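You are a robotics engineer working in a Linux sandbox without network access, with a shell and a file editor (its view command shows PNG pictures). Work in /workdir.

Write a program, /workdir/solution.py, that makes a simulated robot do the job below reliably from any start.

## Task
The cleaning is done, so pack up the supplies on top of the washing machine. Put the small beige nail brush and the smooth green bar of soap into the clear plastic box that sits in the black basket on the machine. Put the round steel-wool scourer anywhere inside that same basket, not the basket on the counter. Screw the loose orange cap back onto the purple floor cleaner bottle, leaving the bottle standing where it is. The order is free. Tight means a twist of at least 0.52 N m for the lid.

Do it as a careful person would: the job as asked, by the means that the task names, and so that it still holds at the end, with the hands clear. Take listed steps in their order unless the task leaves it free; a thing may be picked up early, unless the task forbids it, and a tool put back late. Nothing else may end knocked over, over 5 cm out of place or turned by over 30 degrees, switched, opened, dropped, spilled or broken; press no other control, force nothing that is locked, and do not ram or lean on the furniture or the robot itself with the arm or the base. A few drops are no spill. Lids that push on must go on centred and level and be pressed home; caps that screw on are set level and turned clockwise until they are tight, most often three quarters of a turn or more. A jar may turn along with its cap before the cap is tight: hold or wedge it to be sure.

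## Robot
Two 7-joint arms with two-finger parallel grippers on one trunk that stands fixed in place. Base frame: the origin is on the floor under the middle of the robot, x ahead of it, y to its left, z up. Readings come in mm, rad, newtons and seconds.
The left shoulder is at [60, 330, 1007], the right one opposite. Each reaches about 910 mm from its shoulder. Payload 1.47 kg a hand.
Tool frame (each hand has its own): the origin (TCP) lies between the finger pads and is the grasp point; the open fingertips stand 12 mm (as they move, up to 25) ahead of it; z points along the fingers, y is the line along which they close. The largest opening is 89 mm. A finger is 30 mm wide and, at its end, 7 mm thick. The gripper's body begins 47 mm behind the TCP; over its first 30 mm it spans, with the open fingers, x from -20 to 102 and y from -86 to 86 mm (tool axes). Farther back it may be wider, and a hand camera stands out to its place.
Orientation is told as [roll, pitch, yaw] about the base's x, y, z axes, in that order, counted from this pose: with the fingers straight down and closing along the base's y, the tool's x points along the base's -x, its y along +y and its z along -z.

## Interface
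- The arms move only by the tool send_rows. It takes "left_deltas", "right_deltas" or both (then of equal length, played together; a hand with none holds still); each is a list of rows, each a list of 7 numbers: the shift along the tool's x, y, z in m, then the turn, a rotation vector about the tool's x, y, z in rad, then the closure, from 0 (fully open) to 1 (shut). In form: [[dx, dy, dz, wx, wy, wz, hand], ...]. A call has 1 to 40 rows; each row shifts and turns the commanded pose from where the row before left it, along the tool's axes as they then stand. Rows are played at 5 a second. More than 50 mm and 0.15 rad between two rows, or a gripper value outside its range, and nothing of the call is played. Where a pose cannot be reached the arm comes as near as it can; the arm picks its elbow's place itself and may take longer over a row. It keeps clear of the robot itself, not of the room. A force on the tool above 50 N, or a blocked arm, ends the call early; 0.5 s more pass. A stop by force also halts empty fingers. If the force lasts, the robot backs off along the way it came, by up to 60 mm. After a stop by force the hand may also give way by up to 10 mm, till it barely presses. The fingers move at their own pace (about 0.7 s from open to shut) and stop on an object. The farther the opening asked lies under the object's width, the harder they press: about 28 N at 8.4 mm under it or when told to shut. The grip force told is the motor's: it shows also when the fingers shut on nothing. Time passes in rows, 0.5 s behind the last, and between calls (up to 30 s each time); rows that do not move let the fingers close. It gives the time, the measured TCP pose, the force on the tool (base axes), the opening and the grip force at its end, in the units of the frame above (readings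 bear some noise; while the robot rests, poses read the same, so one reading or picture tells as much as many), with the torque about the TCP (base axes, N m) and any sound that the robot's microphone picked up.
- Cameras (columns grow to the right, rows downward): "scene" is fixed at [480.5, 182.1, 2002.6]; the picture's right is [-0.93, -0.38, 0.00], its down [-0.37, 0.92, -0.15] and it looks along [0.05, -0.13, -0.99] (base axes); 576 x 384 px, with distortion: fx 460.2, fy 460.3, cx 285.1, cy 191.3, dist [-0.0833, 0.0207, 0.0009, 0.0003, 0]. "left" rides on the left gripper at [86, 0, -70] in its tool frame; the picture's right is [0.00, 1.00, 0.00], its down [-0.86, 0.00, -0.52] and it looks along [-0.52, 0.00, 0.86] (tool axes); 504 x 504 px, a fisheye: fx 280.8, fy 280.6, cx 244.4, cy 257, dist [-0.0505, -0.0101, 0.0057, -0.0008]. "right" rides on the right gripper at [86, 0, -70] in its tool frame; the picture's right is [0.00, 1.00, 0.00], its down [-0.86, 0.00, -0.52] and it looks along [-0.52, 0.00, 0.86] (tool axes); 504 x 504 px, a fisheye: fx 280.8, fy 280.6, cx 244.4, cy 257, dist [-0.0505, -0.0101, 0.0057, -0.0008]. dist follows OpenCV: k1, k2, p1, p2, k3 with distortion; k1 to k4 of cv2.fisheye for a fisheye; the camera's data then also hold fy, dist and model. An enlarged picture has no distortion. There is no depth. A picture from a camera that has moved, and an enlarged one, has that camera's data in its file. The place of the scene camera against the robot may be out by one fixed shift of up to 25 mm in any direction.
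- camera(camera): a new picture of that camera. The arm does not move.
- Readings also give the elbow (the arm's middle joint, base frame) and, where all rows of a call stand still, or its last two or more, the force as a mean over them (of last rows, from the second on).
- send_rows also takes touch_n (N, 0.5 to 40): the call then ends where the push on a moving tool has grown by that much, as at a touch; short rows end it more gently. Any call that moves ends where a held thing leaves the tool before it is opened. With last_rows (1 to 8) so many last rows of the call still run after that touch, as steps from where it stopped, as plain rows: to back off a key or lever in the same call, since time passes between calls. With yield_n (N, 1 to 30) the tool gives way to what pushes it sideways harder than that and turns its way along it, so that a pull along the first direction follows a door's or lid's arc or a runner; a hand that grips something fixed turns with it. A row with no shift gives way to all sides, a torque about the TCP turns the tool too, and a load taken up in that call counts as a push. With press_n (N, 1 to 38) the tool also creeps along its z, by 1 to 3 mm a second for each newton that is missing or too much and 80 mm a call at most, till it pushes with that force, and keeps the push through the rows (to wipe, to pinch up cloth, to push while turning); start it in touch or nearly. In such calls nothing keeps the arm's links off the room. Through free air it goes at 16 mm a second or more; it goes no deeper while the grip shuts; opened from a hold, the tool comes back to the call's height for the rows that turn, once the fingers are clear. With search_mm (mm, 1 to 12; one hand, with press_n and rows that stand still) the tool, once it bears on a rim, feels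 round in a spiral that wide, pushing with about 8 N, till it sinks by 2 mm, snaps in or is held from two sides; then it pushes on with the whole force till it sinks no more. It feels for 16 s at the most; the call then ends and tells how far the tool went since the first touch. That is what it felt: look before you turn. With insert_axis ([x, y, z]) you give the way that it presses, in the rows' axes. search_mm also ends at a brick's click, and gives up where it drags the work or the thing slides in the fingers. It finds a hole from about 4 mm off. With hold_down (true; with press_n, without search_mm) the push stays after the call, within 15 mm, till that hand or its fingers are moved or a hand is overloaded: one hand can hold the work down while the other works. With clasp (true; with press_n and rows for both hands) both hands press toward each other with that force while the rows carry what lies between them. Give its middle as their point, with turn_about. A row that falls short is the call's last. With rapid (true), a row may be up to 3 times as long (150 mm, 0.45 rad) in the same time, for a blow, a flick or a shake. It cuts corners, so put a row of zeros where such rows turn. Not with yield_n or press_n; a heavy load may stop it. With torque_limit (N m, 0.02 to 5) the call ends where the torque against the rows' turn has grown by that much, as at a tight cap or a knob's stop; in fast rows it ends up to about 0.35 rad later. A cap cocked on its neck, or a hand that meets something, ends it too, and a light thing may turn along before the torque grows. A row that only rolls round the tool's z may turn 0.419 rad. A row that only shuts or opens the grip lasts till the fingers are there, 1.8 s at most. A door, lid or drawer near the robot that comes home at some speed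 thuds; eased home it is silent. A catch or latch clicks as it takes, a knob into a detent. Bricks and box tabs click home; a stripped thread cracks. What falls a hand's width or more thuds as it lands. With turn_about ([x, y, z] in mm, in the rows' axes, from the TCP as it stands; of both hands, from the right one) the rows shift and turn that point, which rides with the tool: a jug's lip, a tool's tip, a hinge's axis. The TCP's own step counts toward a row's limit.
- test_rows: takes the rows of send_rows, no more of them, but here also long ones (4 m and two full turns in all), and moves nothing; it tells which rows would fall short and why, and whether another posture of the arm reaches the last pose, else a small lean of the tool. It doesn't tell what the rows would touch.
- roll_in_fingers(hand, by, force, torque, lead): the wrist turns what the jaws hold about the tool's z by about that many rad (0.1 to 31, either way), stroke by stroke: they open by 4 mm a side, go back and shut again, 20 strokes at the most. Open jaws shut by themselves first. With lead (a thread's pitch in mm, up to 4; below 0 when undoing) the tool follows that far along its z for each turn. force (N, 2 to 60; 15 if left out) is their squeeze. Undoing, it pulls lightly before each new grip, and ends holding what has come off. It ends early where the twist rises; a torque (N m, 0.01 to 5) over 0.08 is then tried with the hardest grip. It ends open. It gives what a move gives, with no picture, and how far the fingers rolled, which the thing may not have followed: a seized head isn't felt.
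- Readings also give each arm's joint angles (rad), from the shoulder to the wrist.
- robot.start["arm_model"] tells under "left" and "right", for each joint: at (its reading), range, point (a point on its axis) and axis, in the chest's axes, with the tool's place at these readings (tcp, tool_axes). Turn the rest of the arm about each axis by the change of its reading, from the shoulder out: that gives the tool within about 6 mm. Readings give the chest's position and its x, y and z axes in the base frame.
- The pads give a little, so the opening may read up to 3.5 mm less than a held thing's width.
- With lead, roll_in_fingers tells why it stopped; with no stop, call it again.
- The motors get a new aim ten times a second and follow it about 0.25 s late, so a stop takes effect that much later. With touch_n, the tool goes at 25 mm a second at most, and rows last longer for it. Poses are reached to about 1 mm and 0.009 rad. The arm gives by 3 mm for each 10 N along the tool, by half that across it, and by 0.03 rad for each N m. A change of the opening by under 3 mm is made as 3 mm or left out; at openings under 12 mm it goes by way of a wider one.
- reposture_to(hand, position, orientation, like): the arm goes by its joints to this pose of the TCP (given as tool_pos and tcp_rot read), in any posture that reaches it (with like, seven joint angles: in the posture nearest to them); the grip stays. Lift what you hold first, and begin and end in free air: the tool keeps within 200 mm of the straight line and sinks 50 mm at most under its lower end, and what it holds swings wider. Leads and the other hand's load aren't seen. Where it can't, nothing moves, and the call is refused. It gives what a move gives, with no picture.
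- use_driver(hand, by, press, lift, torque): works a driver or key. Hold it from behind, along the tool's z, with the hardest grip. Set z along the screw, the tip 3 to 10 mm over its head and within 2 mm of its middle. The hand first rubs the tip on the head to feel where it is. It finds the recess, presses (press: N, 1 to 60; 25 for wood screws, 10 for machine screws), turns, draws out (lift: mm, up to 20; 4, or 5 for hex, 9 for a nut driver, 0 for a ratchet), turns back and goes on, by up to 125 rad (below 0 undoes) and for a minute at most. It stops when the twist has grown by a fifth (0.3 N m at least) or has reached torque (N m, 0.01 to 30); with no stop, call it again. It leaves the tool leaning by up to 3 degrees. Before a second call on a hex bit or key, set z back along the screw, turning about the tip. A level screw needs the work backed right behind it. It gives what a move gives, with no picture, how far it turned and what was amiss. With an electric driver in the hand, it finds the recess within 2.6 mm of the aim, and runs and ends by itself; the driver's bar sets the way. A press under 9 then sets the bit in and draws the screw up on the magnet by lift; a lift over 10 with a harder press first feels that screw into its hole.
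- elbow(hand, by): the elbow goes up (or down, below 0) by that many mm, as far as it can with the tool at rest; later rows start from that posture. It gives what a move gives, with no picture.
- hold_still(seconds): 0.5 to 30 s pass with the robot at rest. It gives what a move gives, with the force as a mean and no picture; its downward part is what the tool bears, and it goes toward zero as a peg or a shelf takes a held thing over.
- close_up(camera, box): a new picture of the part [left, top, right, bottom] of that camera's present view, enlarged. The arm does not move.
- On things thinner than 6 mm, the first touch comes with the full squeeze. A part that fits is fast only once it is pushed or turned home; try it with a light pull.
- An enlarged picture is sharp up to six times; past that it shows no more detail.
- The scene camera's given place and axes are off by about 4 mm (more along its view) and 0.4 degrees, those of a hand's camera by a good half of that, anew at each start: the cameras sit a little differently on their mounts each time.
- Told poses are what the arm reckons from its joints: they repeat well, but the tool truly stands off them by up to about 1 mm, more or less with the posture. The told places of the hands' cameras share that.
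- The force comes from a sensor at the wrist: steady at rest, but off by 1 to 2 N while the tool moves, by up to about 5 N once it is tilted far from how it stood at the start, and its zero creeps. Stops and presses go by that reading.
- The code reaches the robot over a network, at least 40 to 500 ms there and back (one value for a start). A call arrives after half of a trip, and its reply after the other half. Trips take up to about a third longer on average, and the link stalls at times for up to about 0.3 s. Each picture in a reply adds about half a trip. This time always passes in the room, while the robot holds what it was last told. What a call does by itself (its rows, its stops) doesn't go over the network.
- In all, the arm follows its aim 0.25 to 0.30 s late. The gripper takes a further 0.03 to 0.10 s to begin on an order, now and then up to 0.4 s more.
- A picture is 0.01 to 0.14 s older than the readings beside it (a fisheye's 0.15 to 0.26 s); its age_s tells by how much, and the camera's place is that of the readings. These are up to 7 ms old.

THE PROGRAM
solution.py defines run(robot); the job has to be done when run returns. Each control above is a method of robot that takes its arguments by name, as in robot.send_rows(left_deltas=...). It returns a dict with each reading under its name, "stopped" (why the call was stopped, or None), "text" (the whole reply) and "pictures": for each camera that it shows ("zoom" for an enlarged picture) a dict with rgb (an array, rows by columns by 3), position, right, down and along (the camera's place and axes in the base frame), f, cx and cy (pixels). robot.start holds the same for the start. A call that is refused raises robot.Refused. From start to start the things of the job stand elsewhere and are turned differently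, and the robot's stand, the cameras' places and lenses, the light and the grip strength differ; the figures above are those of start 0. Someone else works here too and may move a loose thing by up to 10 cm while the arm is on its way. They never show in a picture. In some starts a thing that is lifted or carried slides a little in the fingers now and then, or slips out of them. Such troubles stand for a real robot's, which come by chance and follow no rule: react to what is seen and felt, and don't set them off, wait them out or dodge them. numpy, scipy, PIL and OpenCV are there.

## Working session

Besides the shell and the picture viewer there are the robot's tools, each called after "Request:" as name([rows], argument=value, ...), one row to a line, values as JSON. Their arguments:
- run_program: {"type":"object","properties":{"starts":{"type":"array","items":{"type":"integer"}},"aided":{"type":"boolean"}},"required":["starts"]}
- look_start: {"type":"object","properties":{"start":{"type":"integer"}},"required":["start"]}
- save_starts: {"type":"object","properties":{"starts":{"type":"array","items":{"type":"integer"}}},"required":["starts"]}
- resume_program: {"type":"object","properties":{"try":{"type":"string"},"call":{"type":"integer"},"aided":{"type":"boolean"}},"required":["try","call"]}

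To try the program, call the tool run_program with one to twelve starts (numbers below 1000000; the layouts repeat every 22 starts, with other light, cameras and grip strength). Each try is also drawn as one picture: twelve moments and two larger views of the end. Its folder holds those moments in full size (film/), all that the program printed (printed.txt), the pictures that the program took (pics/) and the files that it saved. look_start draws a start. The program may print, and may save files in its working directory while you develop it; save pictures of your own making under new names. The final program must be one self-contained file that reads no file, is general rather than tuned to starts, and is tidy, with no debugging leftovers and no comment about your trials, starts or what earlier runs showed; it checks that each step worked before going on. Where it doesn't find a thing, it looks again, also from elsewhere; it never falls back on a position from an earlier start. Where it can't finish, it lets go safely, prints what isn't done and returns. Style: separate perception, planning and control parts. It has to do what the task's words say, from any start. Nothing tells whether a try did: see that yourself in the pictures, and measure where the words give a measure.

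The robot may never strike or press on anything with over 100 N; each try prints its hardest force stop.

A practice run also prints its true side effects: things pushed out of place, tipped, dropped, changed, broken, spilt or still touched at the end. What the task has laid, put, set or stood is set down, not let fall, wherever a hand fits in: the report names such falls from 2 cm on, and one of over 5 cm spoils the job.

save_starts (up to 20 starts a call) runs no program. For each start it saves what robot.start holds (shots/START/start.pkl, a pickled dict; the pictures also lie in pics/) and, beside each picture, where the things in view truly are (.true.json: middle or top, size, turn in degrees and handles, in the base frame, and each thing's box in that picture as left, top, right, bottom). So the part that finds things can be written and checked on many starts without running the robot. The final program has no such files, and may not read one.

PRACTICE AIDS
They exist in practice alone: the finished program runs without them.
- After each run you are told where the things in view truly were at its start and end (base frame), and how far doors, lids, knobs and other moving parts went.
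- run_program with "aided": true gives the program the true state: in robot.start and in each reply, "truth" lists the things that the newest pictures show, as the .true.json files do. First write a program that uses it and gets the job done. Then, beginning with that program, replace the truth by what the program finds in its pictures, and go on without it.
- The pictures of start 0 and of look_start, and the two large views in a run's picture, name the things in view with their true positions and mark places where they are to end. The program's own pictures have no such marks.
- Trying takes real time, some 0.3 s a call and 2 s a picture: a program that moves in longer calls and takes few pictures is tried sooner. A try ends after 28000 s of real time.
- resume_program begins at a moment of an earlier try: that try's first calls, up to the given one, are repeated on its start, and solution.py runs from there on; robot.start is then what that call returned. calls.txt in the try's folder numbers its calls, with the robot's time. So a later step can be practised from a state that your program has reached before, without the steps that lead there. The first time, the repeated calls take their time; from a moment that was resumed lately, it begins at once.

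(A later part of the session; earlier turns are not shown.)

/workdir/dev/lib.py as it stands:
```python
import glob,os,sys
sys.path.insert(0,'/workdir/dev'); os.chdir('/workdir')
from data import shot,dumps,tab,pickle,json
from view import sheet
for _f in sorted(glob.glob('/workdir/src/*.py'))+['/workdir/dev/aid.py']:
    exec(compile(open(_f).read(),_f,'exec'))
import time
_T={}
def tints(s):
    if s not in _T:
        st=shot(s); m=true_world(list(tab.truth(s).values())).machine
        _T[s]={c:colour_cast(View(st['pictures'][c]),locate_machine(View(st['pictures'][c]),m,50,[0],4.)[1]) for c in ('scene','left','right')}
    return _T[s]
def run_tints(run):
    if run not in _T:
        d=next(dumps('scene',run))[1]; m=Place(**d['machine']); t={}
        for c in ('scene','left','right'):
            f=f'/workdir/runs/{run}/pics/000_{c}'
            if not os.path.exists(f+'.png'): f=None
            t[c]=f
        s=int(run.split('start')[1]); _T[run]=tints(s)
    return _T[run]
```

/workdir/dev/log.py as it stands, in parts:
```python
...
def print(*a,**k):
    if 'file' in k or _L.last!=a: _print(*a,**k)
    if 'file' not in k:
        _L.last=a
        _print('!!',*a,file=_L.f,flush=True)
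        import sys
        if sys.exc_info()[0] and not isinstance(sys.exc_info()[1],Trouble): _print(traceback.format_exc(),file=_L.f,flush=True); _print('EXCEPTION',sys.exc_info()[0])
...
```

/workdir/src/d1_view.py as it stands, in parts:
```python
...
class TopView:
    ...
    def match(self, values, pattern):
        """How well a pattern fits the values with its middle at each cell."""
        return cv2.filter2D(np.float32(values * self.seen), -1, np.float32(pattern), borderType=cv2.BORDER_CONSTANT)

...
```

Request:
run_program(starts=[171,172,176,177,178,179,180,181], aided=true)

```text
start 171: the program ran to its end; ended at 1687 s after 1145 calls; force stops 0; side effects: none; picture: runs/030_start171/film.png
truly, at the start (base frame, mm): nail brush middle [740.0, -210.0, 867.0], turned 90.0 degrees; clear box top [759.0, 124.0, 858.0], turned -26.0 degrees; bar of soap middle [489.0, -211.0, 868.0], turned 92.0 degrees; steel scourer middle [452.0, -70.0, 869.0], turned 171.0 degrees; spare basket middle [746.0, 103.0, 923.0], turned -26.0 degrees; cleaner bottle middle [451.0, 159.0, 974.0], turned 120.0 degrees; washer power button middle [438.0, -102.0, 850.0], slid to -0.0 (shut 0.0, open 2.0); washer start button middle [457.0, -137.0, 850.0], slid to -0.0 (shut 0.0, open 2.0)
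truly, at the end (base frame, mm): nail brush middle [795.0, 108.0, 875.0], turned 25.0 degrees; bar of soap middle [726.0, 141.0, 873.0], turned 63.0 degrees; steel scourer middle [740.0, 131.0, 904.0], turned 126.0 degrees; spare basket middle [746.0, 103.0, 923.0], turned -26.0 degrees; cleaner bottle middle [451.0, 159.0, 974.0], turned 120.0 degrees; first louvre pane middle [225.0, 588.0, 1424.0], turned to 0.0 degrees (shut 0.0, open 55.0); second louvre pane middle [225.0, 588.0, 1492.0], turned to 0.0 degrees (shut 0.0, open 55.0)
truly, parts that move: washer power button slides from 0 (shut) to 2 (open) mm: -0 at the start, -0 to -0 on the way, -0 at the end; washer start button slides from 0 (shut) to 2 (open) mm: -0 at the start, -0 to -0 on the way, -0 at the end; washing machine lid turns from 0 (shut) to 98 (open) degrees: -0 at the start, -0 to -0 on the way, -0 at the end; first louvre pane turns from 0 (shut) to 55 (open) degrees: 0 at the start, 0 to 0 on the way, 0 at the end; second louvre pane turns from 0 (shut) to 55 (open) degrees: 0 at the start, 0 to 0 on the way, 0 at the end; washer water valve turns from 0 (shut) to 90 (open) degrees: -0 at the start, -0 to -0 on the way, -0 at the end
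DROP cap [([655.0, -98.0, 862.0], 180)]
Trouble: dropped
Trouble: the cap cannot be set the right way up
DROP soap [([686.0, -88.0, 865.0], 0)]
Trouble: dropped
DROP brush [([580.0, -86.0, 872.0], 168)]
DROP brush [([524.0, -8.0, 873.0], 180)]
Trouble: what looked like the cap is something else
Trouble: the cap cannot be set the right way up
Trouble: what looked like the cap is something else
Trouble: the cap cannot be set the right way up
Trouble: what looked like the cap is something else
Not done: the cap is not screwed tight on the bottle
calls 1145 time 1686.4

start 172: the program ran to its end; ended at 1638 s after 1214 calls; force stops 0; side effects: none; picture: runs/030_start172/film.png
truly, at the start (base frame, mm): nail brush middle [790.0, -160.0, 867.0], turned 90.0 degrees; clear box top [790.0, 186.0, 858.0], turned 47.0 degrees; bar of soap middle [539.0, -161.0, 868.0], turned 92.0 degrees; steel scourer middle [504.0, -11.0, 867.0], turned 104.0 degrees; spare basket middle [806.0, 168.0, 923.0], turned 47.0 degrees; cleaner bottle middle [512.0, 271.0, 974.0], turned -94.0 degrees; checked cloth middle [593.0, -609.0, 933.0], its own corners [[598.0, -514.0, 861.0], [585.0, -708.0, 858.0], [611.0, -707.0, 894.0], [618.0, -504.0, 896.0]], 15% lying open; cleaning basket middle [715.0, -620.0, 923.0], turned -90.0 degrees; lid middle [500.0, 110.0, 862.0], turned 0.0 degrees; glass spray trigger middle [907.0, -686.0, 1075.0], turned to -0.0 degrees (shut 0.0, open 20.0)
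truly, at the end (base frame, mm): nail brush middle [813.0, 217.0, 875.0], turned 4.0 degrees; bar of soap middle [766.0, 156.0, 873.0], turned 168.0 degrees; steel scourer middle [777.0, 169.0, 903.0], turned 19.0 degrees; spare basket middle [806.0, 168.0, 923.0], turned 47.0 degrees; cleaner bottle middle [514.0, 271.0, 974.0], turned -96.0 degrees; lid middle [514.0, 271.0, 1090.0], turned 143.0 degrees; first louvre pane middle [275.0, 638.0, 1424.0], turned to 0.0 degrees (shut 0.0, open 55.0); second louvre pane middle [275.0, 638.0, 1492.0], turned to 0.0 degrees (shut 0.0, open 55.0)
truly, parts that move: glass spray trigger turns from 0 (shut) to 20 (open) degrees: -0 at the start, -0 to -0 on the way, -0 at the end; washer power button slides from 0 (shut) to 2 (open) mm: -0 at the start, -0 to -0 on the way, -0 at the end; washer start button slides from 0 (shut) to 2 (open) mm: -0 at the start, -0 to -0 on the way, -0 at the end; washing machine lid turns from 0 (shut) to 98 (open) degrees: -0 at the start, -0 to -0 on the way, -0 at the end; first louvre pane turns from 0 (shut) to 55 (open) degrees: 0 at the start, 0 to 0 on the way, 0 at the end; second louvre pane turns from 0 (shut) to 55 (open) degrees: 0 at the start, 0 to 0 on the way, 0 at the end; louvre lever turns from 0 (shut) to 55 (open) degrees: 0 at the start, 0 to 0 on the way, 0 at the end
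DROP cap [([509.0, -91.0, 864.0], 180)]
Trouble: dropped
Trouble: the cap cannot be set the right way up
DROP soap [([491.0, -2.0, 900.0], 0)]
Trouble: dropped
DROP brush [([645.0, -25.0, 867.0], 180)]
DROP brush [([648.0, -22.0, 867.0], 180)]
The cap is screwed on with 0.78 N m.
All is packed, and the cap is tight.
calls 1213 time 1638.1

start 176: the program ran to its end; ended at 672 s after 462 calls; force stops 0; side effects: none; picture: runs/030_start176/film.png
truly, at the start (base frame, mm): nail brush middle [690.0, -160.0, 867.0], turned 90.0 degrees; clear box top [668.0, 173.0, 858.0], turned 167.0 degrees; bar of soap middle [439.0, -161.0, 868.0], turned 92.0 degrees; steel scourer middle [397.0, -1.0, 867.0], turned 67.0 degrees; spare basket middle [676.0, 195.0, 923.0], turned 167.0 degrees; cleaner bottle middle [400.0, 200.0, 974.0], turned -89.0 degrees; washer power button middle [388.0, -52.0, 850.0], slid to -0.0 (shut 0.0, open 2.0); washer start button middle [407.0, -87.0, 850.0], slid to -0.0 (shut 0.0, open 2.0)
truly, at the end (base frame, mm): nail brush middle [635.0, 185.0, 875.0], turned -148.0 degrees; clear box top [668.0, 172.0, 858.0], turned 167.0 degrees; bar of soap middle [706.0, 165.0, 873.0], turned -105.0 degrees; steel scourer middle [690.0, 166.0, 904.0], turned 156.0 degrees; spare basket middle [676.0, 195.0, 923.0], turned 167.0 degrees; cleaner bottle middle [398.0, 200.0, 974.0], turned -89.0 degrees; lid middle [398.0, 200.0, 1090.0], turned 143.0 degrees; first louvre pane middle [175.0, 638.0, 1424.0], turned to 0.0 degrees (shut 0.0, open 55.0)
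truly, parts that move: washer power button slides from 0 (shut) to 2 (open) mm: -0 at the start, -0 to -0 on the way, -0 at the end; washer start button slides from 0 (shut) to 2 (open) mm: -0 at the start, -0 to -0 on the way, -0 at the end; washing machine lid turns from 0 (shut) to 98 (open) degrees: -0 at the start, -0 to -0 on the way, -0 at the end; first louvre pane turns from 0 (shut) to 55 (open) degrees: 0 at the start, 0 to 0 on the way, 0 at the end; second louvre pane turns from 0 (shut) to 55 (open) degrees: 0 at the start, 0 to 0 on the way, 0 at the end; washer water valve turns from 0 (shut) to 90 (open) degrees: -0 at the start, -0 to -0 on the way, -0 at the end
DROP cap [([471.0, 64.0, 868.0], 0)]
Trouble: dropped
The cap is screwed on with 0.79 N m.
Trouble: stopped in row 10 (left hand): the held thing left the tool; the commanded pose is now the measured one
Trouble: stopped in row 8 (left hand): the held thing left the tool; the commanded pose is now the measured one
DROP soap [([615.0, -131.0, 865.0], 169)]
Trouble: dropped
DROP brush [([530.0, 15.0, 873.0], 73)]
DROP brush [([474.0, -2.0, 874.0], 90)]
All is packed, and the cap is tight.
calls 461 time 671.6

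start 177: the program ran to its end; ended at 757 s after 611 calls; force stops 0; side effects: none; picture: runs/030_start177/film.png
truly, at the start (base frame, mm): nail brush middle [690.0, -210.0, 867.0], turned 90.0 degrees; clear box top [713.0, 96.0, 858.0], turned -143.0 degrees; bar of soap middle [439.0, -212.0, 867.0], turned 92.0 degrees; steel scourer middle [388.0, -30.0, 867.0], turned 33.0 degrees; spare basket middle [700.0, 116.0, 923.0], turned -143.0 degrees; cleaner bottle middle [394.0, 190.0, 975.0], turned 0.0 degrees; washer power button middle [388.0, -102.0, 850.0], slid to -0.0 (shut 0.0, open 2.0); washer start button middle [407.0, -137.0, 850.0], slid to -0.0 (shut 0.0, open 2.0); lid middle [400.0, 60.0, 862.0], turned 0.0 degrees
truly, at the end (base frame, mm): nail brush middle [690.0, -210.0, 867.0], turned 90.0 degrees; bar of soap middle [745.0, 120.0, 873.0], turned -37.0 degrees; steel scourer middle [713.0, 94.0, 890.0], turned -160.0 degrees; spare basket middle [700.0, 116.0, 923.0], turned -143.0 degrees; cleaner bottle middle [394.0, 189.0, 975.0], turned 4.0 degrees; lid middle [390.0, 190.0, 1090.0], turned -39.0 degrees
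truly, parts that move: washer power button slides from 0 (shut) to 2 (open) mm: -0 at the start, -0 to -0 on the way, -0 at the end; washer start button slides from 0 (shut) to 2 (open) mm: -0 at the start, -0 to -0 on the way, -0 at the end; washing machine lid turns from 0 (shut) to 98 (open) degrees: -0 at the start, -0 to -0 on the way, -0 at the end
DROP cap [([504.0, -48.0, 868.0], 0)]
Trouble: dropped
The cap is screwed on with 0.79 N m.
DROP soap [([466.0, 45.0, 871.0], 0)]
Trouble: dropped
Trouble: stopped in row 3 (left hand): the held thing left the tool; the commanded pose is now the measured one
Trouble: the fingers did not get hold of the soap
Trouble: the left arm finds no way
Not done: the nail brush is not in the box
calls 611 time 757.2

start 178: the program ran to its end; ended at 751 s after 866 calls; force stops 0; side effects: nail brush tipped; floor cleaner/cap on the floor; picture: runs/030_start178/film.png
truly, at the start (base frame, mm): nail brush middle [740.0, -210.0, 867.0], turned 90.0 degrees; clear box top [756.0, 128.0, 858.0], turned -38.0 degrees; bar of soap middle [489.0, -211.0, 868.0], turned 92.0 degrees; steel scourer middle [460.0, -33.0, 867.0], turned 0.0 degrees; spare basket middle [740.0, 110.0, 923.0], turned -38.0 degrees; cleaner bottle middle [452.0, 157.0, 974.0], turned -95.0 degrees; washer power button middle [438.0, -102.0, 850.0], slid to -0.0 (shut 0.0, open 2.0); washer start button middle [457.0, -137.0, 850.0], slid to -0.0 (shut 0.0, open 2.0); lid middle [450.0, 60.0, 862.0], turned 0.0 degrees; spare checked cloth middle [657.0, 21.0, 933.0], its own corners [[572.0, 82.0, 861.0], [731.0, -41.0, 859.0], [747.0, -24.0, 894.0], [591.0, 106.0, 895.0]], 17% lying open
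truly, at the end (base frame, mm): nail brush middle [659.0, -150.0, 867.0], turned 28.0 degrees; clear box top [756.0, 128.0, 858.0], turned -38.0 degrees; bar of soap middle [726.0, 156.0, 873.0], turned 52.0 degrees; steel scourer middle [458.0, -35.0, 868.0], turned 0.0 degrees; spare basket middle [740.0, 110.0, 923.0], turned -38.0 degrees; cleaner bottle middle [452.0, 157.0, 974.0], turned -95.0 degrees; first louvre pane middle [225.0, 588.0, 1424.0], turned to 0.0 degrees (shut 0.0, open 55.0); second louvre pane middle [225.0, 588.0, 1492.0], turned to 0.0 degrees (shut 0.0, open 55.0)
truly, parts that move: washer power button slides from 0 (shut) to 2 (open) mm: -0 at the start, -0 to -0 on the way, -0 at the end; washer start button slides from 0 (shut) to 2 (open) mm: -0 at the start, -0 to -0 on the way, -0 at the end; washing machine lid turns from 0 (shut) to 98 (open) degrees: -0 at the start, -0 to -0 on the way, -0 at the end; first louvre pane turns from 0 (shut) to 55 (open) degrees: 0 at the start, 0 to 0 on the way, 0 at the end; second louvre pane turns from 0 (shut) to 55 (open) degrees: 0 at the start, 0 to 0 on the way, 0 at the end; washer water valve turns from 0 (shut) to 90 (open) degrees: -0 at the start, -0 to -0 on the way, -0 at the end; louvre lever turns from 0 (shut) to 55 (open) degrees: 0 at the start, 0 to 0 on the way, 0 at the end; fourth louvre pane turns from 0 (shut) to 55 (open) degrees: 0 at the start, 0 to 0 on the way, 0 at the end
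DROP cap []
Trouble: dropped
Trouble: the cap cannot be found
DROP soap [([611.0, -44.0, 865.0], 0)]
Trouble: dropped
DROP brush [([634.0, -53.0, 867.0], 77)]
DROP brush [([451.0, 58.0, 869.0], 94)]
Trouble: there is no room to set the brush down
Not done: the cap is not screwed tight on the bottle; the nail brush is not in the box; the scourer is not in the basket
calls 859 time 750.9

start 179: the program ran to its end; ended at 1015 s after 757 calls; force stops 0; side effects: none; picture: runs/030_start179/film.png
truly, at the start (base frame, mm): nail brush middle [690.0, -210.0, 867.0], turned 90.0 degrees; clear box top [716.0, 118.0, 858.0], turned -66.0 degrees; bar of soap middle [439.0, -211.0, 868.0], turned 92.0 degrees; steel scourer middle [392.0, -47.0, 867.0], turned -151.0 degrees; spare basket middle [693.0, 110.0, 923.0], turned -66.0 degrees; cleaner bottle middle [409.0, 175.0, 974.0], turned -112.0 degrees; washer power button middle [388.0, -102.0, 850.0], slid to -0.0 (shut 0.0, open 2.0); washer start button middle [407.0, -137.0, 850.0], slid to -0.0 (shut 0.0, open 2.0); lid middle [400.0, 60.0, 862.0], turned 0.0 degrees; spare checked cloth middle [577.0, 71.0, 933.0], its own corners [[532.0, 165.0, 861.0], [613.0, -18.0, 859.0], [635.0, -12.0, 893.0], [560.0, 177.0, 895.0]], 16% lying open
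truly, at the end (base frame, mm): nail brush middle [554.0, -70.0, 867.0], turned 90.0 degrees; clear box top [714.0, 122.0, 858.0], turned -66.0 degrees; bar of soap middle [700.0, 154.0, 873.0], turned 24.0 degrees; steel scourer middle [705.0, 142.0, 903.0], turned 179.0 degrees; spare basket middle [693.0, 110.0, 923.0], turned -66.0 degrees; cleaner bottle middle [409.0, 174.0, 974.0], turned -113.0 degrees; lid middle [409.0, 174.0, 1090.0], turned 5.0 degrees
truly, parts that move: washer power button slides from 0 (shut) to 2 (open) mm: -0 at the start, -0 to -0 on the way, -0 at the end; washer start button slides from 0 (shut) to 2 (open) mm: -0 at the start, -0 to -0 on the way, -0 at the end; washing machine lid turns from 0 (shut) to 98 (open) degrees: -0 at the start, -0 to -0 on the way, -0 at the end; washer water valve turns from 0 (shut) to 90 (open) degrees: -0 at the start, -0 to -0 on the way, -0 at the end; first louvre pane turns from 0 (shut) to 55 (open) degrees: 0 at the start, 0 to 0 on the way, 0 at the end
DROP cap [([498.0, -32.0, 861.0], 44)]
Trouble: dropped
The cap is screwed on with 0.79 N m.
DROP soap [([603.0, -122.0, 865.0], 0)]
Trouble: dropped
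Trouble: the left arm finds no way
Trouble: stopped in row 7 (right hand): the held thing left the tool; the commanded pose is now the measured one
DROP brush [([535.0, -23.0, 871.0], 165)]
Trouble: dropped
DROP brush [([442.0, -25.0, 874.0], 106)]
Trouble: the brush is no longer there
Trouble: the fingers did not get hold of the brush
Trouble: neither hand can take the brush
Trouble: stopped in row 6 (right hand): the held thing left the tool; the commanded pose is now the measured one
Trouble: neither hand can take the brush
Trouble: stopped in row 8 (right hand): the held thing left the tool; the commanded pose is now the measured one
Trouble: neither hand can take the brush
Not done: the nail brush is not in the box
calls 753 time 1014.9

start 180: the program ran to its end; ended at 516 s after 690 calls; force stops 0; side effects: nail brush tipped; nail brush on the floor; nail brush was dropped, not set down; picture: runs/030_start180/film.png
truly, at the start (base frame, mm): nail brush middle [690.0, -210.0, 867.0], turned 90.0 degrees; clear box top [723.0, 179.0, 858.0], turned -153.0 degrees; bar of soap middle [439.0, -211.0, 868.0], turned 92.0 degrees; steel scourer middle [395.0, -39.0, 867.0], turned 177.0 degrees; spare basket middle [714.0, 201.0, 923.0], turned -153.0 degrees; cleaner bottle middle [396.0, 153.0, 974.0], turned 106.0 degrees; washer power button middle [388.0, -102.0, 850.0], slid to -0.0 (shut 0.0, open 2.0); washer start button middle [407.0, -137.0, 850.0], slid to -0.0 (shut 0.0, open 2.0); lid middle [400.0, 60.0, 862.0], turned 0.0 degrees
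truly, at the end (base frame, mm): 
truly, parts that move: washer power button slides from 0 (shut) to 2 (open) mm: -0 at the start, -0 to -0 on the way, -0 at the end; washer start button slides from 0 (shut) to 2 (open) mm: -0 at the start, -0 to -0 on the way, -0 at the end; washing machine lid turns from 0 (shut) to 98 (open) degrees: -0 at the start, -0 to -0 on the way, -0 at the end; first louvre pane turns from 0 (shut) to 55 (open) degrees: 0 at the start, 0 to 0 on the way, 0 at the end; second louvre pane turns from 0 (shut) to 55 (open) degrees: 0 at the start, 0 to 0 on the way, 0 at the end; louvre lever turns from 0 (shut) to 55 (open) degrees: 0 at the start, 0 to 0 on the way, 0 at the end; washer water valve turns from 0 (shut) to 90 (open) degrees: -0 at the start, -0 to -0 on the way, -0 at the end
DROP cap [([451.0, -32.0, 868.0], 0)]
Trouble: dropped
The cap is screwed on with 0.78 N m.
DROP soap [([679.0, -114.0, 865.0], 0)]
Trouble: dropped
DROP brush []
Trouble: what looked like the brush is something else
Trouble: the brush cannot be found
Trouble: what looked like the brush is something else
Not done: the nail brush is not in the box
calls 690 time 516.1

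start 181: the program ran to its end; ended at 583 s after 519 calls; force stops 0; side effects: nail brush tipped; picture: runs/030_start181/film.png
truly, at the start (base frame, mm): nail brush middle [790.0, -210.0, 867.0], turned 90.0 degrees; clear box top [764.0, 133.0, 858.0], turned 97.0 degrees; bar of soap middle [539.0, -211.0, 868.0], turned 92.0 degrees; steel scourer middle [496.0, -23.0, 867.0], turned 70.0 degrees; spare basket middle [788.0, 134.0, 923.0], turned 96.0 degrees; cleaner bottle middle [505.0, 158.0, 974.0], turned 82.0 degrees
truly, at the end (base frame, mm): nail brush middle [851.0, -240.0, 867.0], turned -139.0 degrees; bar of soap middle [760.0, 172.0, 873.0], turned -174.0 degrees; steel scourer middle [761.0, 155.0, 903.0], turned 20.0 degrees; spare basket middle [788.0, 134.0, 923.0], turned 97.0 degrees; cleaner bottle middle [506.0, 158.0, 974.0], turned 82.0 degrees; old coir scourer middle [175.0, 534.0, 1364.0]; first louvre pane middle [275.0, 588.0, 1424.0], turned to 0.0 degrees (shut 0.0, open 55.0); lid middle [506.0, 158.0, 1090.0], turned 164.0 degrees; laundry soap block middle [422.0, 631.0, 1382.0], turned 3.0 degrees
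truly, parts that move: washer power button slides from 0 (shut) to 2 (open) mm: -0 at the start, -0 to -0 on the way, -0 at the end; washer start button slides from 0 (shut) to 2 (open) mm: -0 at the start, -0 to -0 on the way, -0 at the end; washing machine lid turns from 0 (shut) to 98 (open) degrees: -0 at the start, -0 to -0 on the way, -0 at the end; first louvre pane turns from 0 (shut) to 55 (open) degrees: 0 at the start, 0 to 0 on the way, 0 at the end; second louvre pane turns from 0 (shut) to 55 (open) degrees: 0 at the start, 0 to 0 on the way, 0 at the end
DROP cap [([547.0, -146.0, 876.0], 31)]
Trouble: dropped
The cap is screwed on with 0.78 N m.
DROP soap [([491.0, -33.0, 900.0], 0)]
Trouble: dropped
DROP brush [([658.0, -7.0, 868.0], 90)]
Trouble: stopped in row 7 (left hand): the held thing left the tool; the commanded pose is now the measured one
Trouble: stopped (left hand): the held thing left the tool; the commanded pose is now the measured one
Trouble: neither hand can take the brush
Not done: the nail brush is not in the box
calls 519 time 582.7
```

```bash
cd /workdir; for s in 177; do echo == $s; grep -nE "^DROP|^!!|3 views|^SET_A|^PICK|^PLACE|NOWAY|plan_grip|REFUSED" runs/030_start$s/log.txt | cut -c1-150 | head -70; done; ls runs/030_start177
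```

```text
== 177
16:PICK left cap 10
34:DROP cap [([504.0, -48.0, 868.0], 0)]
35:!! Trouble: dropped
51:    fit_tumbled cap 3 views #46 share 0.91 pitch 0 roll 0 yaw 64 z 856 err [-1. -3.  0.] tilt 0 true 0 
58:PICK left cap 10
122:!! The cap is screwed on with 0.79 N m.
129:    plan_grip soap left -20 1.5s
134:PICK left soap -20
150:DROP soap [([466.0, 45.0, 871.0], 0)]
151:!! Trouble: dropped
167:    fit_tumbled soap 3 views #151 share 0.81 pitch 0 roll -0 yaw 85 z 856 err [2. 1. 0.] tilt 0 true 0 
199:    plan_grip soap left -20 2.1s
201:PICK left soap -20
217:!! Trouble: stopped in row 3 (left hand): the held thing left the tool; the commanded pose is now the measured one
232:    fit_tumbled soap 3 views #210 share 0.83 pitch 0 roll -0 yaw 84 z 856 err [2. 0. 0.] tilt 0 true 0 
236:    plan_grip soap left -30 2.3s
238:PICK left soap -30
251:!! Trouble: the fingers did not get hold of the soap
267:    fit_tumbled soap 3 views #240 share 0.84 pitch 0 roll -0 yaw 83 z 856 err [2. 0. 0.] tilt 0 true 0 
271:    plan_grip soap left -30 2.3s
273:PICK left soap -30
286:PLACE left 
304:    plan_grip brush left -20 1.2s
306:PICK left brush -20
313:  NOWAY left 0
314:!! Trouble: the left arm finds no way
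330:    fit_tumbled brush 3 views #289 share 0.95 pitch 0 roll -0 yaw 90 z 850 err [-2.  2.  0.] tilt 0 true 0 
332:    plan_grip brush left -20 1.1s
336:PICK left brush -20
343:  NOWAY left 0
344:!! Trouble: the left arm finds no way
360:    fit_tumbled brush 3 views #315 share 0.95 pitch 0 roll -0 yaw 90 z 850 err [-2.  2.  0.] tilt 0 true 0 
362:    plan_grip brush left -20 1.1s
366:PICK left brush -20
373:  NOWAY left 0
374:!! Trouble: the left arm finds no way
390:    fit_tumbled brush 3 views #341 share 0.94 pitch 0 roll -0 yaw 90 z 850 err [-2.  2.  0.] tilt 0 true 0 
392:    plan_grip brush left -20 1.1s
396:PICK left brush -20
403:  NOWAY left 0
404:!! Trouble: the left arm finds no way
420:    fit_tumbled brush 3 views #367 share 0.94 pitch 0 roll -0 yaw 90 z 850 err [-2.  2.  0.] tilt 0 true 0 
422:    plan_grip brush left -20 1.0s
426:PICK left brush -20
433:  NOWAY left 0
434:!! Trouble: the left arm finds no way
450:    fit_tumbled brush 3 views #393 share 0.95 pitch 0 roll -0 yaw 90 z 850 err [-2.  2.  0.] tilt 0 true 0 
452:    plan_grip brush left -20 1.1s
456:PICK left brush -20
463:  NOWAY left 0
464:!! Trouble: the left arm finds no way
469:    plan_grip scourer left -20 2.1s
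471:PICK left scourer -20
486:PLACE left 
538:    fit_tumbled brush 3 views #469 share 0.90 pitch 0 roll -0 yaw 90 z 850 err [-2.  2.  0.] tilt 0 true 0 
540:    plan_grip brush left -20 
544:PICK left brush -20
552:  NOWAY left 0
553:!! Trouble: the left arm finds no way
569:    fit_tumbled brush 3 views #496 share 0.94 pitch 0 roll -0 yaw 90 z 850 err [-2.  2.  0.] tilt 0 true 0 
571:    plan_grip brush left -20 
575:PICK left brush -20
582:  NOWAY left 0
583:!! Trouble: the left arm finds no way
599:    fit_tumbled brush 3 views #522 share 0.93 pitch 0 roll -0 yaw 90 z 850 err [-2.  2.  0.] tilt 0 true 0 
601:    plan_grip brush left -20 
605:PICK left brush -20
612:  NOWAY left 0
613:!! Trouble: the left arm finds no way
629:    fit_tumbled brush 3 views #548 share 0.94 pitch 0 roll -0 yaw 90 z 850 err [-2.  2.  0.] tilt 0 true 0 
calls.txt
film
film.png
log.txt
meta.pkl
moves.pkl
noway_271.pkl
noway_297.pkl
noway_323.pkl
noway_349.pkl
noway_375.pkl
noway_401.pkl
noway_478.pkl
noway_504.pkl
noway_530.pkl
noway_556.pkl
noway_582.pkl
noway_608.pkl
pics
printed.txt
solution.py
```

```bash
cd /workdir && sed -n 296,345p runs/030_start177/log.txt | cut -c1-170; cat dev/fake.py | head -60; ls dev
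```

```text
  #258 t316 send_r l  [738.3 123.9 966.4] w 53.9 26.0 F [0.1, 0.3, -1.3] -0.05 
  #259 t322 send_r l {'touch_n': 3} [738.2 122.9 897.1] w 53.9 26.0 F [-0.1, 0.0, -1.3] -0.03 stopped in row 26 (left hand): TOUCH
  #260 t324 send_r l  [738.5 122.6 897.8] w 62.6 0.2 F [0.1, -0.1, -0.1] -0.02 
  #261 t327 send_r l  [ 737.   120.1 1062.9] w 62.6 0.1 F [-0.1, 0.3, -0.2] -0.04 
    fit_thing 0.91 (747 121) 
    find soap by left #263 (747 121 143) err (1 -1 -0) tilt 0 z 873 
    find box by scene #264 NOT FOUND 
    find bottle by scene #265 (395 193 8) err (1 4 4) tilt 2 z 975 
    plan_grip brush left -20 1.2s
REST right
PICK left brush -20
  #266 t332 repost l  [ 741.7  -59.9 1094.9] w 62.6 0.0 F [0.1, 0.3, -0.8] -0.03 
  #267 t333 repost l  [ 658.6 -187.9  995.1] w 62.6 0.1 F [-0.3, -0.2, -0.5] 0.01 
    fit_thing 0.98 (691 -211) 
    find brush by left #269 (691 -211 90) err (1 -1 -0) tilt 0 z 867 
  #270 t335 send_r l  [ 658.6 -188.3  995.5] w 62.6 0.1 F [0.1, 0.1, -0.6] -0.03 
  #271 t336 send_r l  [ 659.  -187.9  996. ] w 62.6 0.1 F [0.0, 0.1, -0.5] -0.03 
  NOWAY left 0
!! Trouble: the left arm finds no way
RECOVER
  #272 t338 hold_s r  [ 195.2 -563.9 1289.5] w 83.6 0.0 F [0.1, -0.2, 0.3] 0.02 
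    find box by scene #273 (713 95 37) err (0 -1 -0) tilt None z 858 
    find bottle by scene #274 (395 193 8) err (1 4 4) tilt 2 z 975 
SEEK ['brush']
    fit_tumbled brush 1 views #276 share 0.99 pitch 0 roll -0 yaw 90 z 850 err [ 1. -2.  0.] tilt 0 true 0 
    find brush by left #276 (691 -212 90) err (1 -2 0) tilt 0 z 867 
REST left
  #277 t342 repost l  [ 549.7   30.9 1161.9] w 62.6 0.0 F [0.1, -0.1, 0.0] -0.03 
  #278 t344 repost l  [ 331.   329.4 1290.2] w 62.6 0.1 F [-0.2, 0.1, -0.2] -0.01 
  #279 t347 repost r  [ 605.5 -241.9 1311.8] w 83.6 0.1 F [0.2, -0.3, 0.2] 0.03 
  #280 t348 repost r  [ 683.2 -109.5 1109.1] w 83.6 0.0 F [-0.1, 0.1, 0.3] 0.02 
  #281 t349 send_r r  [ 684.5 -110.1 1110.3] w 83.6 0.1 F [0.3, -0.1, 0.2] 0.01 
  #284 t352 send_r r  [ 546.1 -127.9 1109.8] w 83.6 0.1 F [0.3, -0.3, 0.1] 0.02 
  #287 t354 send_r r  [ 598.8 -256.8 1110.4] w 83.6 0.0 F [0.0, -0.1, 0.4] 0.03 
    fit_tumbled brush 3 views #289 share 0.95 pitch 0 roll -0 yaw 90 z 850 err [-2.  2.  0.] tilt 0 true 0 
    inspect done 
    plan_grip brush left -20 1.1s
REST right
  #290 t358 repost r  [ 420.  -239.4 1347. ] w 83.6 0.0 F [0.0, 0.0, 0.3] 0.01 
  #291 t361 repost r  [ 195.  -563.8 1289.8] w 83.6 0.0 F [0.2, -0.1, 0.3] 0.0 
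PICK left brush -20
  #292 t363 repost l  [ 536.1  109.8 1190.8] w 62.6 0.1 F [-0.1, 0.0, -0.1] -0.02 
  #293 t365 repost l  [ 655.7 -185.4  996.1] w 62.6 0.0 F [-0.1, -0.7, -0.1] 0.03 
    fit_thing 0.99 (691 -211) 
    find brush by left #295 (691 -211 90) err (1 -1 -0) tilt 0 z 867 
  #296 t367 send_r l  [ 655.4 -185.8  996.5] w 62.6 0.0 F [-0.2, 0.3, -0.4] -0.03 
  #297 t368 send_r l  [ 655.4 -185.8  996.5] w 62.6 0.0 F [-0.1, 0.1, -0.7] -0.03 
  NOWAY left 0
!! Trouble: the left arm finds no way
RECOVER
"""Kinematic stand-in for the robot with perfect sight: tests planning and job logic offline.  fake.py [-v] starts"""
import sys; sys.path.insert(0,'/workdir/dev')
from lib import *
import copy
class Fake:
    class Refused(Exception): pass
    def __init__(s,n):
        s.start=shot(n); s.W=true_world(list(tab.truth(n).values()))
        s.arms={h:Arm(s.start,h) for h in HANDS}; s.q={h:np.array(s.start[h+'_joint angles']) for h in HANDS}; s.w=dict.fromkeys(HANDS,88.8); s.held={}; s.t=0; s.screw=0; s.tq=dict.fromkeys(HANDS,0); s.on=None; s.sq={}; s.min=(99,''); s.log=[]
    def reply(s,**k):
        s.t+=1; r=dict(stopped=None,text='',time_s=s.t,pictures={})
        for h in HANDS:
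            p,R=s.arms[h].tool(s.q[h]); r.update({h+'_tool_pos':list(p),h+'_tcp_rot':roll_pitch_yaw(R),h+'_joint angles':list(s.q[h]),h+'_gripper_width':s.w[h],h+'_wrist_force':[0,0,0],h+'_ft_torque':[0,0,s.tq[h]],h+'_finger_force':25*(h in s.sq)})
        r.update(k); return r
    def reposture_to(s,hand,position,orientation,like):
        s.q[hand]=np.array(like); s.log.append(hand[0]); return s.reply()
    def send_rows(s,left_deltas=None,right_deltas=None,**o):
        h,rows=('left',left_deltas) if left_deltas else ('right',right_deltas); a=s.arms[h]; p,R=a.tool(s.q[h]); stop=None
        for r in rows:
            assert np.linalg.norm(r[:3])<=.05 and np.linalg.norm(r[3:6])<=.15
            p=p+R@np.array(r[:3])*1000; R=R@Rotation.from_rotvec(r[3:6]).as_matrix(); q,ok=a.follow(s.q[h][None],p[None],R[None],6); s.q[h]=q[0]
            if not ok[0] or np.any(np.abs(q[0,6])>3.0): print('FAKE: unreachable row',h,p)
            w=88.8*(1-r[6])
            if h in s.sq and w>s.w[h]+1:
                n=s.sq.pop(h); s.tq[h]=0
                if h in s.held:
                    g=s.held.pop(h); f,A=g.thing_pose(p,R)
                    if f[2]>1050: s.on=f
                    else: s.W.things[n]=place_of(f,A,TOP_Z if f[2]<854 else BOX_FLOOR_Z if f[2]<870 else 890.)
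            if h not in s.sq:
                s.w[h]=w
                for n,t in list(s.W.things.items()):
                    if w<SHAPES[n].width-(20 if n=='scourer' else 0) and np.linalg.norm(t.point(0,0,t.z+15)-p)<45 and h not in s.sq:
                        A=turn(Z,np.arctan2(R[1,1],R[0,1])-np.pi/2+np.pi*0); g=JOB.hands.intended
                        s.w[h]=SHAPES[n].width-(25 if n=='scourer' else 0); s.sq[h]=n; s.held[h]=g; del s.W.things[n]
                if h not in s.sq and w<60 and np.linalg.norm(s.W.bottle.xy-p[:2])<50 and p[2]<1030 and abs(R[2,2])<.8 and 'cap' not in s.W.things: s.w[h]=60; s.sq[h]='bottle'
                if h not in s.sq and w<39 and s.on is not None and np.linalg.norm(s.on-p)<45: s.w[h]=39; s.sq[h]='neck'
            if s.sq.get(h)=='neck':
                s.screw+=r[5]; s.tq[h]=s.tq[h]+2*r[5] if s.screw>4.2 else .04
                if s.tq[h]>o.get('torque_limit',9): stop='torque'; break
            if h in s.held and o.get('touch_n'):
                f,_=s.held[h].thing_pose(p,R); n=s.held[h].name
                floor=1081 if f[2]>1050 else TOP_Z if not s.W.in_basket(f[:2]) else 888 if n=='scourer' else 858
                if f[2]<=floor+1: stop='touch'; break
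        return s.reply(stopped=stop)
    def hold_still(s,seconds): return s.reply()
def _cal(e): return e.body.robot.W.machine
def _find(e,c,n,b=0):
    W=e.body.robot.W
    if n=='box': e.world.box,e.world.basket=W.box,W.basket
    elif n=='bottle': e.world.bottle=W.bottle
    elif n in W.things: e.world.things[n]=W.things[n]
    else: return 0
    return 2
Eyes.calibrate=_cal; Eyes.find=_find; Camera.look=lambda c:None; Eyes.check_bottle=lambda e:None; Eyes.check_grip=lambda e,h,g:g
Eyes.aim_cap=lambda e,h,g:e.world.bottle.xy; Eyes.cap_on_neck=lambda e,h:None if e.body.robot.on is None else e.world.bottle
Camera.__init__=lambda c,b,n:None
_pick=Hands.pick
def pick(s,h,g):
    s.intended=g; s.body.robot.log.append(' %s:%s%.0f '%(g.name,h[0],np.degrees(np.arcsin(g.axes[2,0])))); return _pick(s,h,g)
aid.py
an.py
base.py
c1.py
c2.py
c3.py
cam.py
cases.py
d1.py
d10.py
d11.py
d12.py
d13.py
d14.py
d15.py
d16.py
d17.py
d18.py
d19.py
d2.py
d20.py
d21.py
d22.py
d23.py
d24.py
d25.py
d26.py
d3.py
d30.py
d31.py
d32.py
d33.py
d34.py
d35.py
d36.py
d37.py
d38.py
d4.py
d5.py
d6.py
d7.py
d8.py
d9.py
data.py
drop.py
ed.py
ev.sh
fake.py
hi.py
kin.py
lib.py
log.py
mont.py
p1.py
p2.py
p3.py
pics.py
rec.sh
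sc_data.py
sh.py
st.py
t1.py
t2.py
t3.py
t4.py
t5.py
t6.py
t7.py
t8.py
t9.py
view.py
```

```bash
cd /workdir && f=runs/030_start178/log.txt; n=$(grep -n "^DROP brush" $f | tail -1 | cut -d: -f1); sed -n "$n,+75p" $f | grep -v fit_scourer | cut -c1-170
```

```text
DROP brush [([451.0, 58.0, 869.0], 94)]
!! Trouble: dropped
RECOVER
  #307 t337 hold_s r  [ 195.8 -563.2 1289.2] w 42.2 0.1 F [0.4, 0.1, 0.1] -0.01 
    find box by scene #308 (756 127 142) err (-0 -1 0) tilt None z 858 
    find bottle by scene #309 NOT FOUND 
SEEK ['brush']
    fit_tumbled brush 1 views #311 share 0.13 pitch 6 roll 54 yaw 144 z 850 err [ -17. -317.   -2.] tilt 55 true 94 
    fit_tumbled brush 1 views #312 share 0.48 pitch 5 roll 151 yaw 96 z 870 err [ -34. -221.   18.] tilt 151 true 94 
    find brush by left #312 NOT FOUND 
    fit_tumbled brush 1 views #314 share 0.94 pitch -1 roll -22 yaw 159 z 850 err [-4. -2. -2.] tilt 22 true 94 
    find brush by right #314 (447 56 159) err (-4 -2 1) tilt 94 z 869 
REST right
  #315 t342 repost l  [ 361.5   -1.1 1029.6] w 61.4 0.0 F [0.2, -0.1, -0.5] -0.02 
  #316 t343 send_r l  [ 362.9   -1.1 1030. ] w 61.4 0.0 F [0.3, -0.3, -0.6] -0.02 
  #319 t345 send_r l  [ 447.5 -111.7 1029.8] w 61.4 0.0 F [0.6, -0.6, -1.0] -0.01 
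  #322 t348 send_r l  [ 532.2   -0.8 1030.5] w 61.4 0.1 F [0.0, -0.4, -0.3] -0.04 
    fit_tumbled brush 3 views #324 share 0.77 pitch 0 roll -90 yaw 158 z 850 err [ 0.  1. -2.] tilt 90 true 94 
    find scourer by left #326 (457 -31 0) err (-1 4 0) tilt 0 z 868 
    find scourer by right #328 (456 -39 0) err (-2 -4 0) tilt 0 z 868 
    find scourer by scene #342 NOT FOUND 1.4s
    inspect done 1.9s
SET_ASIDE brush 0.0
    plan_grip brush left -30 2.2s
REST right
PICK left brush -30
  #343 t360 repost l  [ 458.8   56.8 1063.7] w 61.4 0.1 F [1.6, -0.4, -0.9] -0.01 
    fit_thing 0.89 (449 58) 
    find brush by left #345 (449 58 158) err (-2 0 -0) tilt 94 z 869 
    find bottle by left #346 (450 157 83) err (-2 -0 -2) tilt 0 z 974 
  #347 t363 send_r l  [456.3  54.6 933.5] w 61.4 0.0 F [1.8, -0.8, -1.1] -0.03 
    fit_thing 0.79 (448 59) 
    find brush by left #349 (448 59 158) err (-3 1 -0) tilt 94 z 869 
    find bottle by left #349 NOT FOUND 
  #350 t364 send_r l  [456.1  55.5 933.2] w 61.4 0.2 F [1.7, -0.7, -1.1] -0.02 
  #351 t367 send_r l {'touch_n': 3} [456.2  55.5 883.2] w 61.4 0.0 F [1.6, -1.1, -1.1] -0.05 
  #352 t368 send_r l  [456.3  55.6 883.5] w 33.9 26.8 F [1.8, -1.0, -0.8] -0.04 
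  #353 t372 send_r l  [ 458.    56.6 1063.8] w 33.9 25.9 F [1.7, -0.9, -1.4] -0.04 
PLACE left 
  #354 t375 repost l  [ 618.5 -122.9 1269.8] w 33.9 26.3 F [-1.2, 0.2, 0.1] 0.03 
  REFUSED reposture_to it found no way there; nothing moved left [1.02, 0.42, -0.48, 1.73, -1.92, 0.05, -2.92]
  #355 t377 repost l  [ 663.1 -148.1 1190.9] w 33.9 26.0 F [-1.1, -0.7, -0.3] 0.14 
  REFUSED reposture_to it found no way there; nothing moved left [1.02, 0.42, -0.48, 1.73, -1.92, 0.05, -2.92]
  REFUSED reposture_to it found no way there; nothing moved left [0.8, 0.55, -0.06, 1.57, 1.28, 0.17, -0.18]
  REFUSED reposture_to it found no way there; nothing moved left [0.78, 0.5, -0.04, 1.44, -0.01, 0.38, -1.53]
  REFUSED reposture_to it found no way there; nothing moved left [1.08, 0.59, -0.45, 1.55, 1.5, 0.32, -0.23]
  REFUSED reposture_to it found no way there; nothing moved left [0.92, 0.52, -0.23, 1.43, 0.09, 0.45, -1.56]
  REFUSED reposture_to it found no way there; nothing moved left [1.05, 0.39, -0.53, 1.75, -2.11, 0.03, -2.74]
  #356 t378 repost l  [ 649.1 -138.7 1109.4] w 33.9 26.1 F [-0.6, -0.5, 0.0] 0.14 
  #357 t380 repost l  [610.9 -75.2 995.6] w 33.9 25.8 F [-1.6, -0.2, -0.2] 0.14 
    fit_held 0.64  
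    check_grip brush change [0.8 0.  2.9] 3.6 shift 0.7 err [ 2.1  0.4 -1. ] tilt 145 
  #359 t382 send_r l  [611.  -73.9 995.5] w 33.9 25.7 F [-1.1, -0.6, 0.1] 0.16 
  #360 t385 repost l  [ 473.3 -172.3 1031.8] w 33.9 26.6 F [-0.2, -0.3, -0.3] 0.08 
  #361 t386 repost l  [ 631.  -111.2  997.3] w 33.9 26.7 F [-0.8, -0.5, 0.3] 0.18 
    fit_held 0.66  
    check_grip brush change [0. 0. 0.] 0.0 shift 1.3 err [ 4.2  0.3 -1.2] tilt 140 
  #363 t388 send_r l  [ 629.6 -112.7  997.3] w 33.9 26.3 F [-1.2, 0.1, 0.2] 0.09 
  #364 t389 repost l  [ 629.7 -112.4  997.4] w 33.9 26.0 F [-1.3, -0.4, 0.0] 0.15 
    fit_held 0.68  
    check_grip brush change [0. 0. 0.] 0.0 shift 0.8 err [ 2.9  0.1 -0.4] tilt 140 
```

```bash
cd /workdir && for s in 179 181; do echo == $s; f=runs/030_start$s/log.txt; n=$(grep -n "^DROP brush" $f | head -1 | cut -d: -f1); sed -n "$n,\$p" $f | grep -E "^DROP|^!!|3 views|^SET_A|^PICK|^PLACE|NOWAY|plan_grip|REFUSED|MOVED|check_grip|left the tool" | cut -c1-170 | head -48; done
```

```text
== 179
DROP brush [([535.0, -23.0, 871.0], 165)]
!! Trouble: dropped
    fit_tumbled brush 3 views #365 share 0.86 pitch 0 roll -180 yaw 89 z 850 err [ 0.  1. -4.] tilt 180 true 165 
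    plan_grip brush left -10 2.0s
PICK left brush -10
  ** MOVED brush [535. -23. 871.] [529. -24. 873.] 89.0 88.0 174
DROP brush [([442.0, -25.0, 874.0], 106)]
!! Trouble: dropped
    fit_tumbled brush 3 views #406 share 0.77 pitch 5 roll -104 yaw 107 z 850 err [ 0.  1. -7.] tilt 104 true 106 
SET_ASIDE brush 0.0
    plan_grip brush right 10 
PICK right brush 10
!! Trouble: the brush is no longer there
    fit_tumbled brush 3 views #441 share 0.62 pitch 5 roll -105 yaw 107 z 858 err [2. 1. 1.] tilt 105 true 106 
SET_ASIDE brush 0.0
    plan_grip brush right 0 1.4s
PICK right brush 0
!! Trouble: the fingers did not get hold of the brush
    plan_grip scourer left -20 1.8s
PICK left scourer -20
PLACE left 
    check_grip scourer change [0. 0. 0.] 0.0 shift -1.2 err [ 2.8 -0.1 -5.3] tilt 0 
    check_grip scourer change [0. 0. 0.] 0.0 shift -1.2 err [ 2.6 -1.1 -5.1] tilt 0 
    fit_tumbled brush 3 views #503 share 0.75 pitch 5 roll -101 yaw 108 z 856 err [-1.  1. -1.] tilt 101 true 107 
SET_ASIDE brush 0.0
    plan_grip brush right 0 1.6s
PICK right brush 0
PLACE right 
    check_grip brush change [3.2 0.  2.5] 3.6 shift 0.1 err [ 1.3 -0.4 -0.4] tilt 140 
    check_grip brush change [0. 0. 0.] 0.0 shift -0.2 err [ 2.8 -0.1 -0.6] tilt 140 
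  ** MOVED brush [561. -48. 874.] [548. -49. 867.] 90.0 91.0 180
    fit_tumbled brush 3 views #533 share 0.73 pitch 0 roll -180 yaw -90 z 850 err [1. 2. 0.] tilt 180 true 180 
    plan_grip brush left None 1.3s
    plan_grip brush right None 
SET_ASIDE brush
    plan_grip brush right -20 2.1s
PICK right brush -20
PLACE right 
    check_grip brush change [0. 0. 0.] 0.0 shift 0.2 err [ 2.2  0.6 -0.2] tilt 180 
    check_grip brush change [0. 0. 0.] 0.0 shift 0.8 err [ 1.8  0.8 -0.3] tilt 180 
    fit_tumbled brush 3 views #562 share 0.86 pitch 0 roll 180 yaw -90 z 850 err [2. 1. 0.] tilt 180 true 180 
    plan_grip brush left None 1.1s
    plan_grip brush right None 
!! Trouble: neither hand can take the brush
    fit_tumbled brush 3 views #577 share 0.83 pitch 0 roll -180 yaw 90 z 850 err [1. 1. 0.] tilt 180 true 180 
    plan_grip brush left None 1.1s
    plan_grip brush right None 
SET_ASIDE brush
== 181
DROP brush [([658.0, -7.0, 868.0], 90)]
!! Trouble: dropped
    fit_tumbled brush 3 views #296 share 0.63 pitch 0 roll 90 yaw 97 z 850 err [ 1.  1. -1.] tilt 90 true 90 
SET_ASIDE brush 0.0
    plan_grip brush right -40 1.4s
PICK right brush -40
PLACE right 
    check_grip brush change [0.7 0.  0.1] 10.9 shift 1.7 err [ 2.9 -0.4 -2. ] tilt 140 
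    check_grip brush change [0. 0. 0.] 0.0 shift 1.4 err [ 1.7 -1.2 -2. ] tilt 140 
  ** MOVED brush [697. -68. 874.] [695. -79. 867.] 8.0 -1.0 180
    fit_tumbled brush 3 views #327 share 0.63 pitch 0 roll -180 yaw 179 z 850 err [2. 2. 0.] tilt 180 true 180 
    plan_grip brush left -30 
PICK left brush -30
  #340 t422 send_r l  [ 625.4 -119.   955.7] w 23.5 0.1 F [0.7, -0.5, 0.6] 0.02 stopped in row 7 (left hand): the held thing left the tool
!! Trouble: stopped in row 7 (left hand): the held thing left the tool; the commanded pose is now the measured one
  #346 t426 repost l  [ 625.4 -119.1  955.9] w 23.5 0.1 F [0.8, -0.4, 0.7] 0.01 stopped (left hand): the held thing left the tool
!! Trouble: stopped (left hand): the held thing left the tool; the commanded pose is now the measured one
    fit_tumbled brush 3 views #364 share 0.81 pitch 0 roll -180 yaw 24 z 850 err [ 1. -0. -4.] tilt 180 true 175 
    plan_grip brush left -30 1.1s
PICK left brush -30
PLACE left 
  #380 t472 repost l  [ 728.3  -80.6 1244.5] w 23.5 0.1 F [-1.4, 3.3, 0.7] -0.09 stopped (left hand): the held thing left the tool
!! Trouble: stopped (left hand): the held thing left the tool; the commanded pose is now the measured one
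    plan_grip brush left None 
    plan_grip brush right None 1.8s
SET_ASIDE brush
    plan_grip brush right None 1.9s
    plan_grip brush left None 
!! Trouble: neither hand can take the brush
    plan_grip brush left None 
    plan_grip brush right None 1.9s
SET_ASIDE brush
    plan_grip brush right None 1.9s
    plan_grip brush left None 
!! Trouble: neither hand can take the brush
    plan_grip scourer left -10 2.5s
PICK left scourer -10
PLACE left 
    check_grip scourer change [0. 0. 0.] 0.0 shift 1.2 err [ 0.8 -0.2 -4.7] tilt 8 
    check_grip scourer change [0. 0. 0.] 0.0 shift 1.2 err [ 1.6 -0.2 -5. ] tilt 7 
    plan_grip brush left None 
    plan_grip brush right None 1.9s
SET_ASIDE brush
    plan_grip brush right None 1.8s
    plan_grip brush left None 
!! Trouble: neither hand can take the brush
    plan_grip brush left None 
    plan_grip brush right None 1.8s
```

```bash
cd /workdir && f=runs/030_start171/log.txt; grep -E "^DROP|^!!|3 views|^SET_A|^PICK|^PLACE|NOWAY|plan_grip|REFUSED|MOVED|left the tool" $f | cut -c1-140 | head -24 | tail -22; echo ...;  n=$(grep -n "^PICK left scourer" $f | head -1 | cut -d: -f1); sed -n "$n,\$p" $f | grep -E "^DROP|^!!|3 views|^SET_A|^PICK|^PLACE|NOWAY|plan_grip|REFUSED|MOVED|left the tool" | cut -c1-140 | head -30
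python3 - <<'E'
import glob,re
import numpy as np
zs=[]
for d in glob.glob('runs/02[2-4]_*')+glob.glob('runs/030_*'):
    try: L=open(d+'/log.txt').read().split('\n')
    except: continue
    cur=None
    for l in L:
        if l.startswith('PLACE'): cur=[]
        elif cur is not None:
            m=re.match(r'\s+#\d+ t\d+ repost \w\s+\[(.*?)\]',l)
            if m: cur.append(float(m.group(1).split()[2]))
            elif 'REFUSED' not in l:
                if cur: zs.append((len(cur),max(cur)))
                cur=None
zs=np.array(zs); print(len(zs)); print(np.bincount(zs[:,0].astype(int))); print(np.histogram(zs[:,1],[900,1000,1050,1100,1150,1200,1250,1300,1500])[0])
E
```

```text
!! Trouble: dropped
    fit_tumbled cap 3 views #48 share 0.77 pitch 0 roll 180 yaw 76 z 850 err [-1. -1.  0.] tilt 180 true 180 
SET_ASIDE cap 1.5707963267948966
    plan_grip cap right -55 1.2s
PICK right cap -55
PLACE right 
    fit_tumbled cap 3 views #81 share 0.79 pitch 90 roll 0 yaw 120 z 857 err [-2. -1. -1.] tilt 90 true 90 
SET_ASIDE cap 0.0
    plan_grip cap right None 
    plan_grip cap left None 
SET_ASIDE cap 1.5707963267948966
    plan_grip cap right -90 
PICK right cap -90
PLACE right 
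    fit_tumbled cap 3 views #113 share 0.78 pitch 89 roll 0 yaw 179 z 858 err [-2. -2. -0.] tilt 89 true 90 
SET_ASIDE cap 0.0
    plan_grip cap right None 
    plan_grip cap left None 
SET_ASIDE cap 1.5707963267948966
    plan_grip cap right -90 
PICK right cap -90
PLACE right 
...
PICK left scourer -20
PLACE left 
    fit_tumbled cap 3 views #1068 share 0.38 pitch 113 roll 0 yaw -77 z 861 err [-1.  4.  3.] tilt 113 true 90 
!! Trouble: what looked like the cap is something else
    fit_tumbled cap 3 views #1083 share 0.44 pitch 90 roll 0 yaw -81 z 857 err [-2.  1. -1.] tilt 90 true 90 
SET_ASIDE cap 0.0
    plan_grip cap left None 
    plan_grip cap right None 
SET_ASIDE cap 1.5707963267948966
    plan_grip cap left None 
    plan_grip cap right None 
!! Trouble: the cap cannot be set the right way up
    fit_tumbled cap 3 views #1098 share 0.35 pitch 110 roll 0 yaw -77 z 860 err [-1.  3.  2.] tilt 110 true 90 
!! Trouble: what looked like the cap is something else
    fit_tumbled cap 3 views #1113 share 0.45 pitch 90 roll 0 yaw -81 z 857 err [-2.  0. -1.] tilt 90 true 90 
SET_ASIDE cap 0.0
    plan_grip cap left None 
    plan_grip cap right None 
SET_ASIDE cap 1.5707963267948966
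    plan_grip cap left None 
    plan_grip cap right None 
!! Trouble: the cap cannot be set the right way up
    fit_tumbled cap 3 views #1128 share 0.44 pitch 90 roll 0 yaw -81 z 857 err [-2.  1. -1.] tilt 90 true 90 
SET_ASIDE cap 0.0
    plan_grip cap left None 
    plan_grip cap right None 
SET_ASIDE cap 1.5707963267948966
    plan_grip cap left None 
    plan_grip cap right None 
!! Trouble: the cap cannot be set the right way up
223
[  0  77 139   6   1]
[90  4 40 40 33  8  7  1]
```

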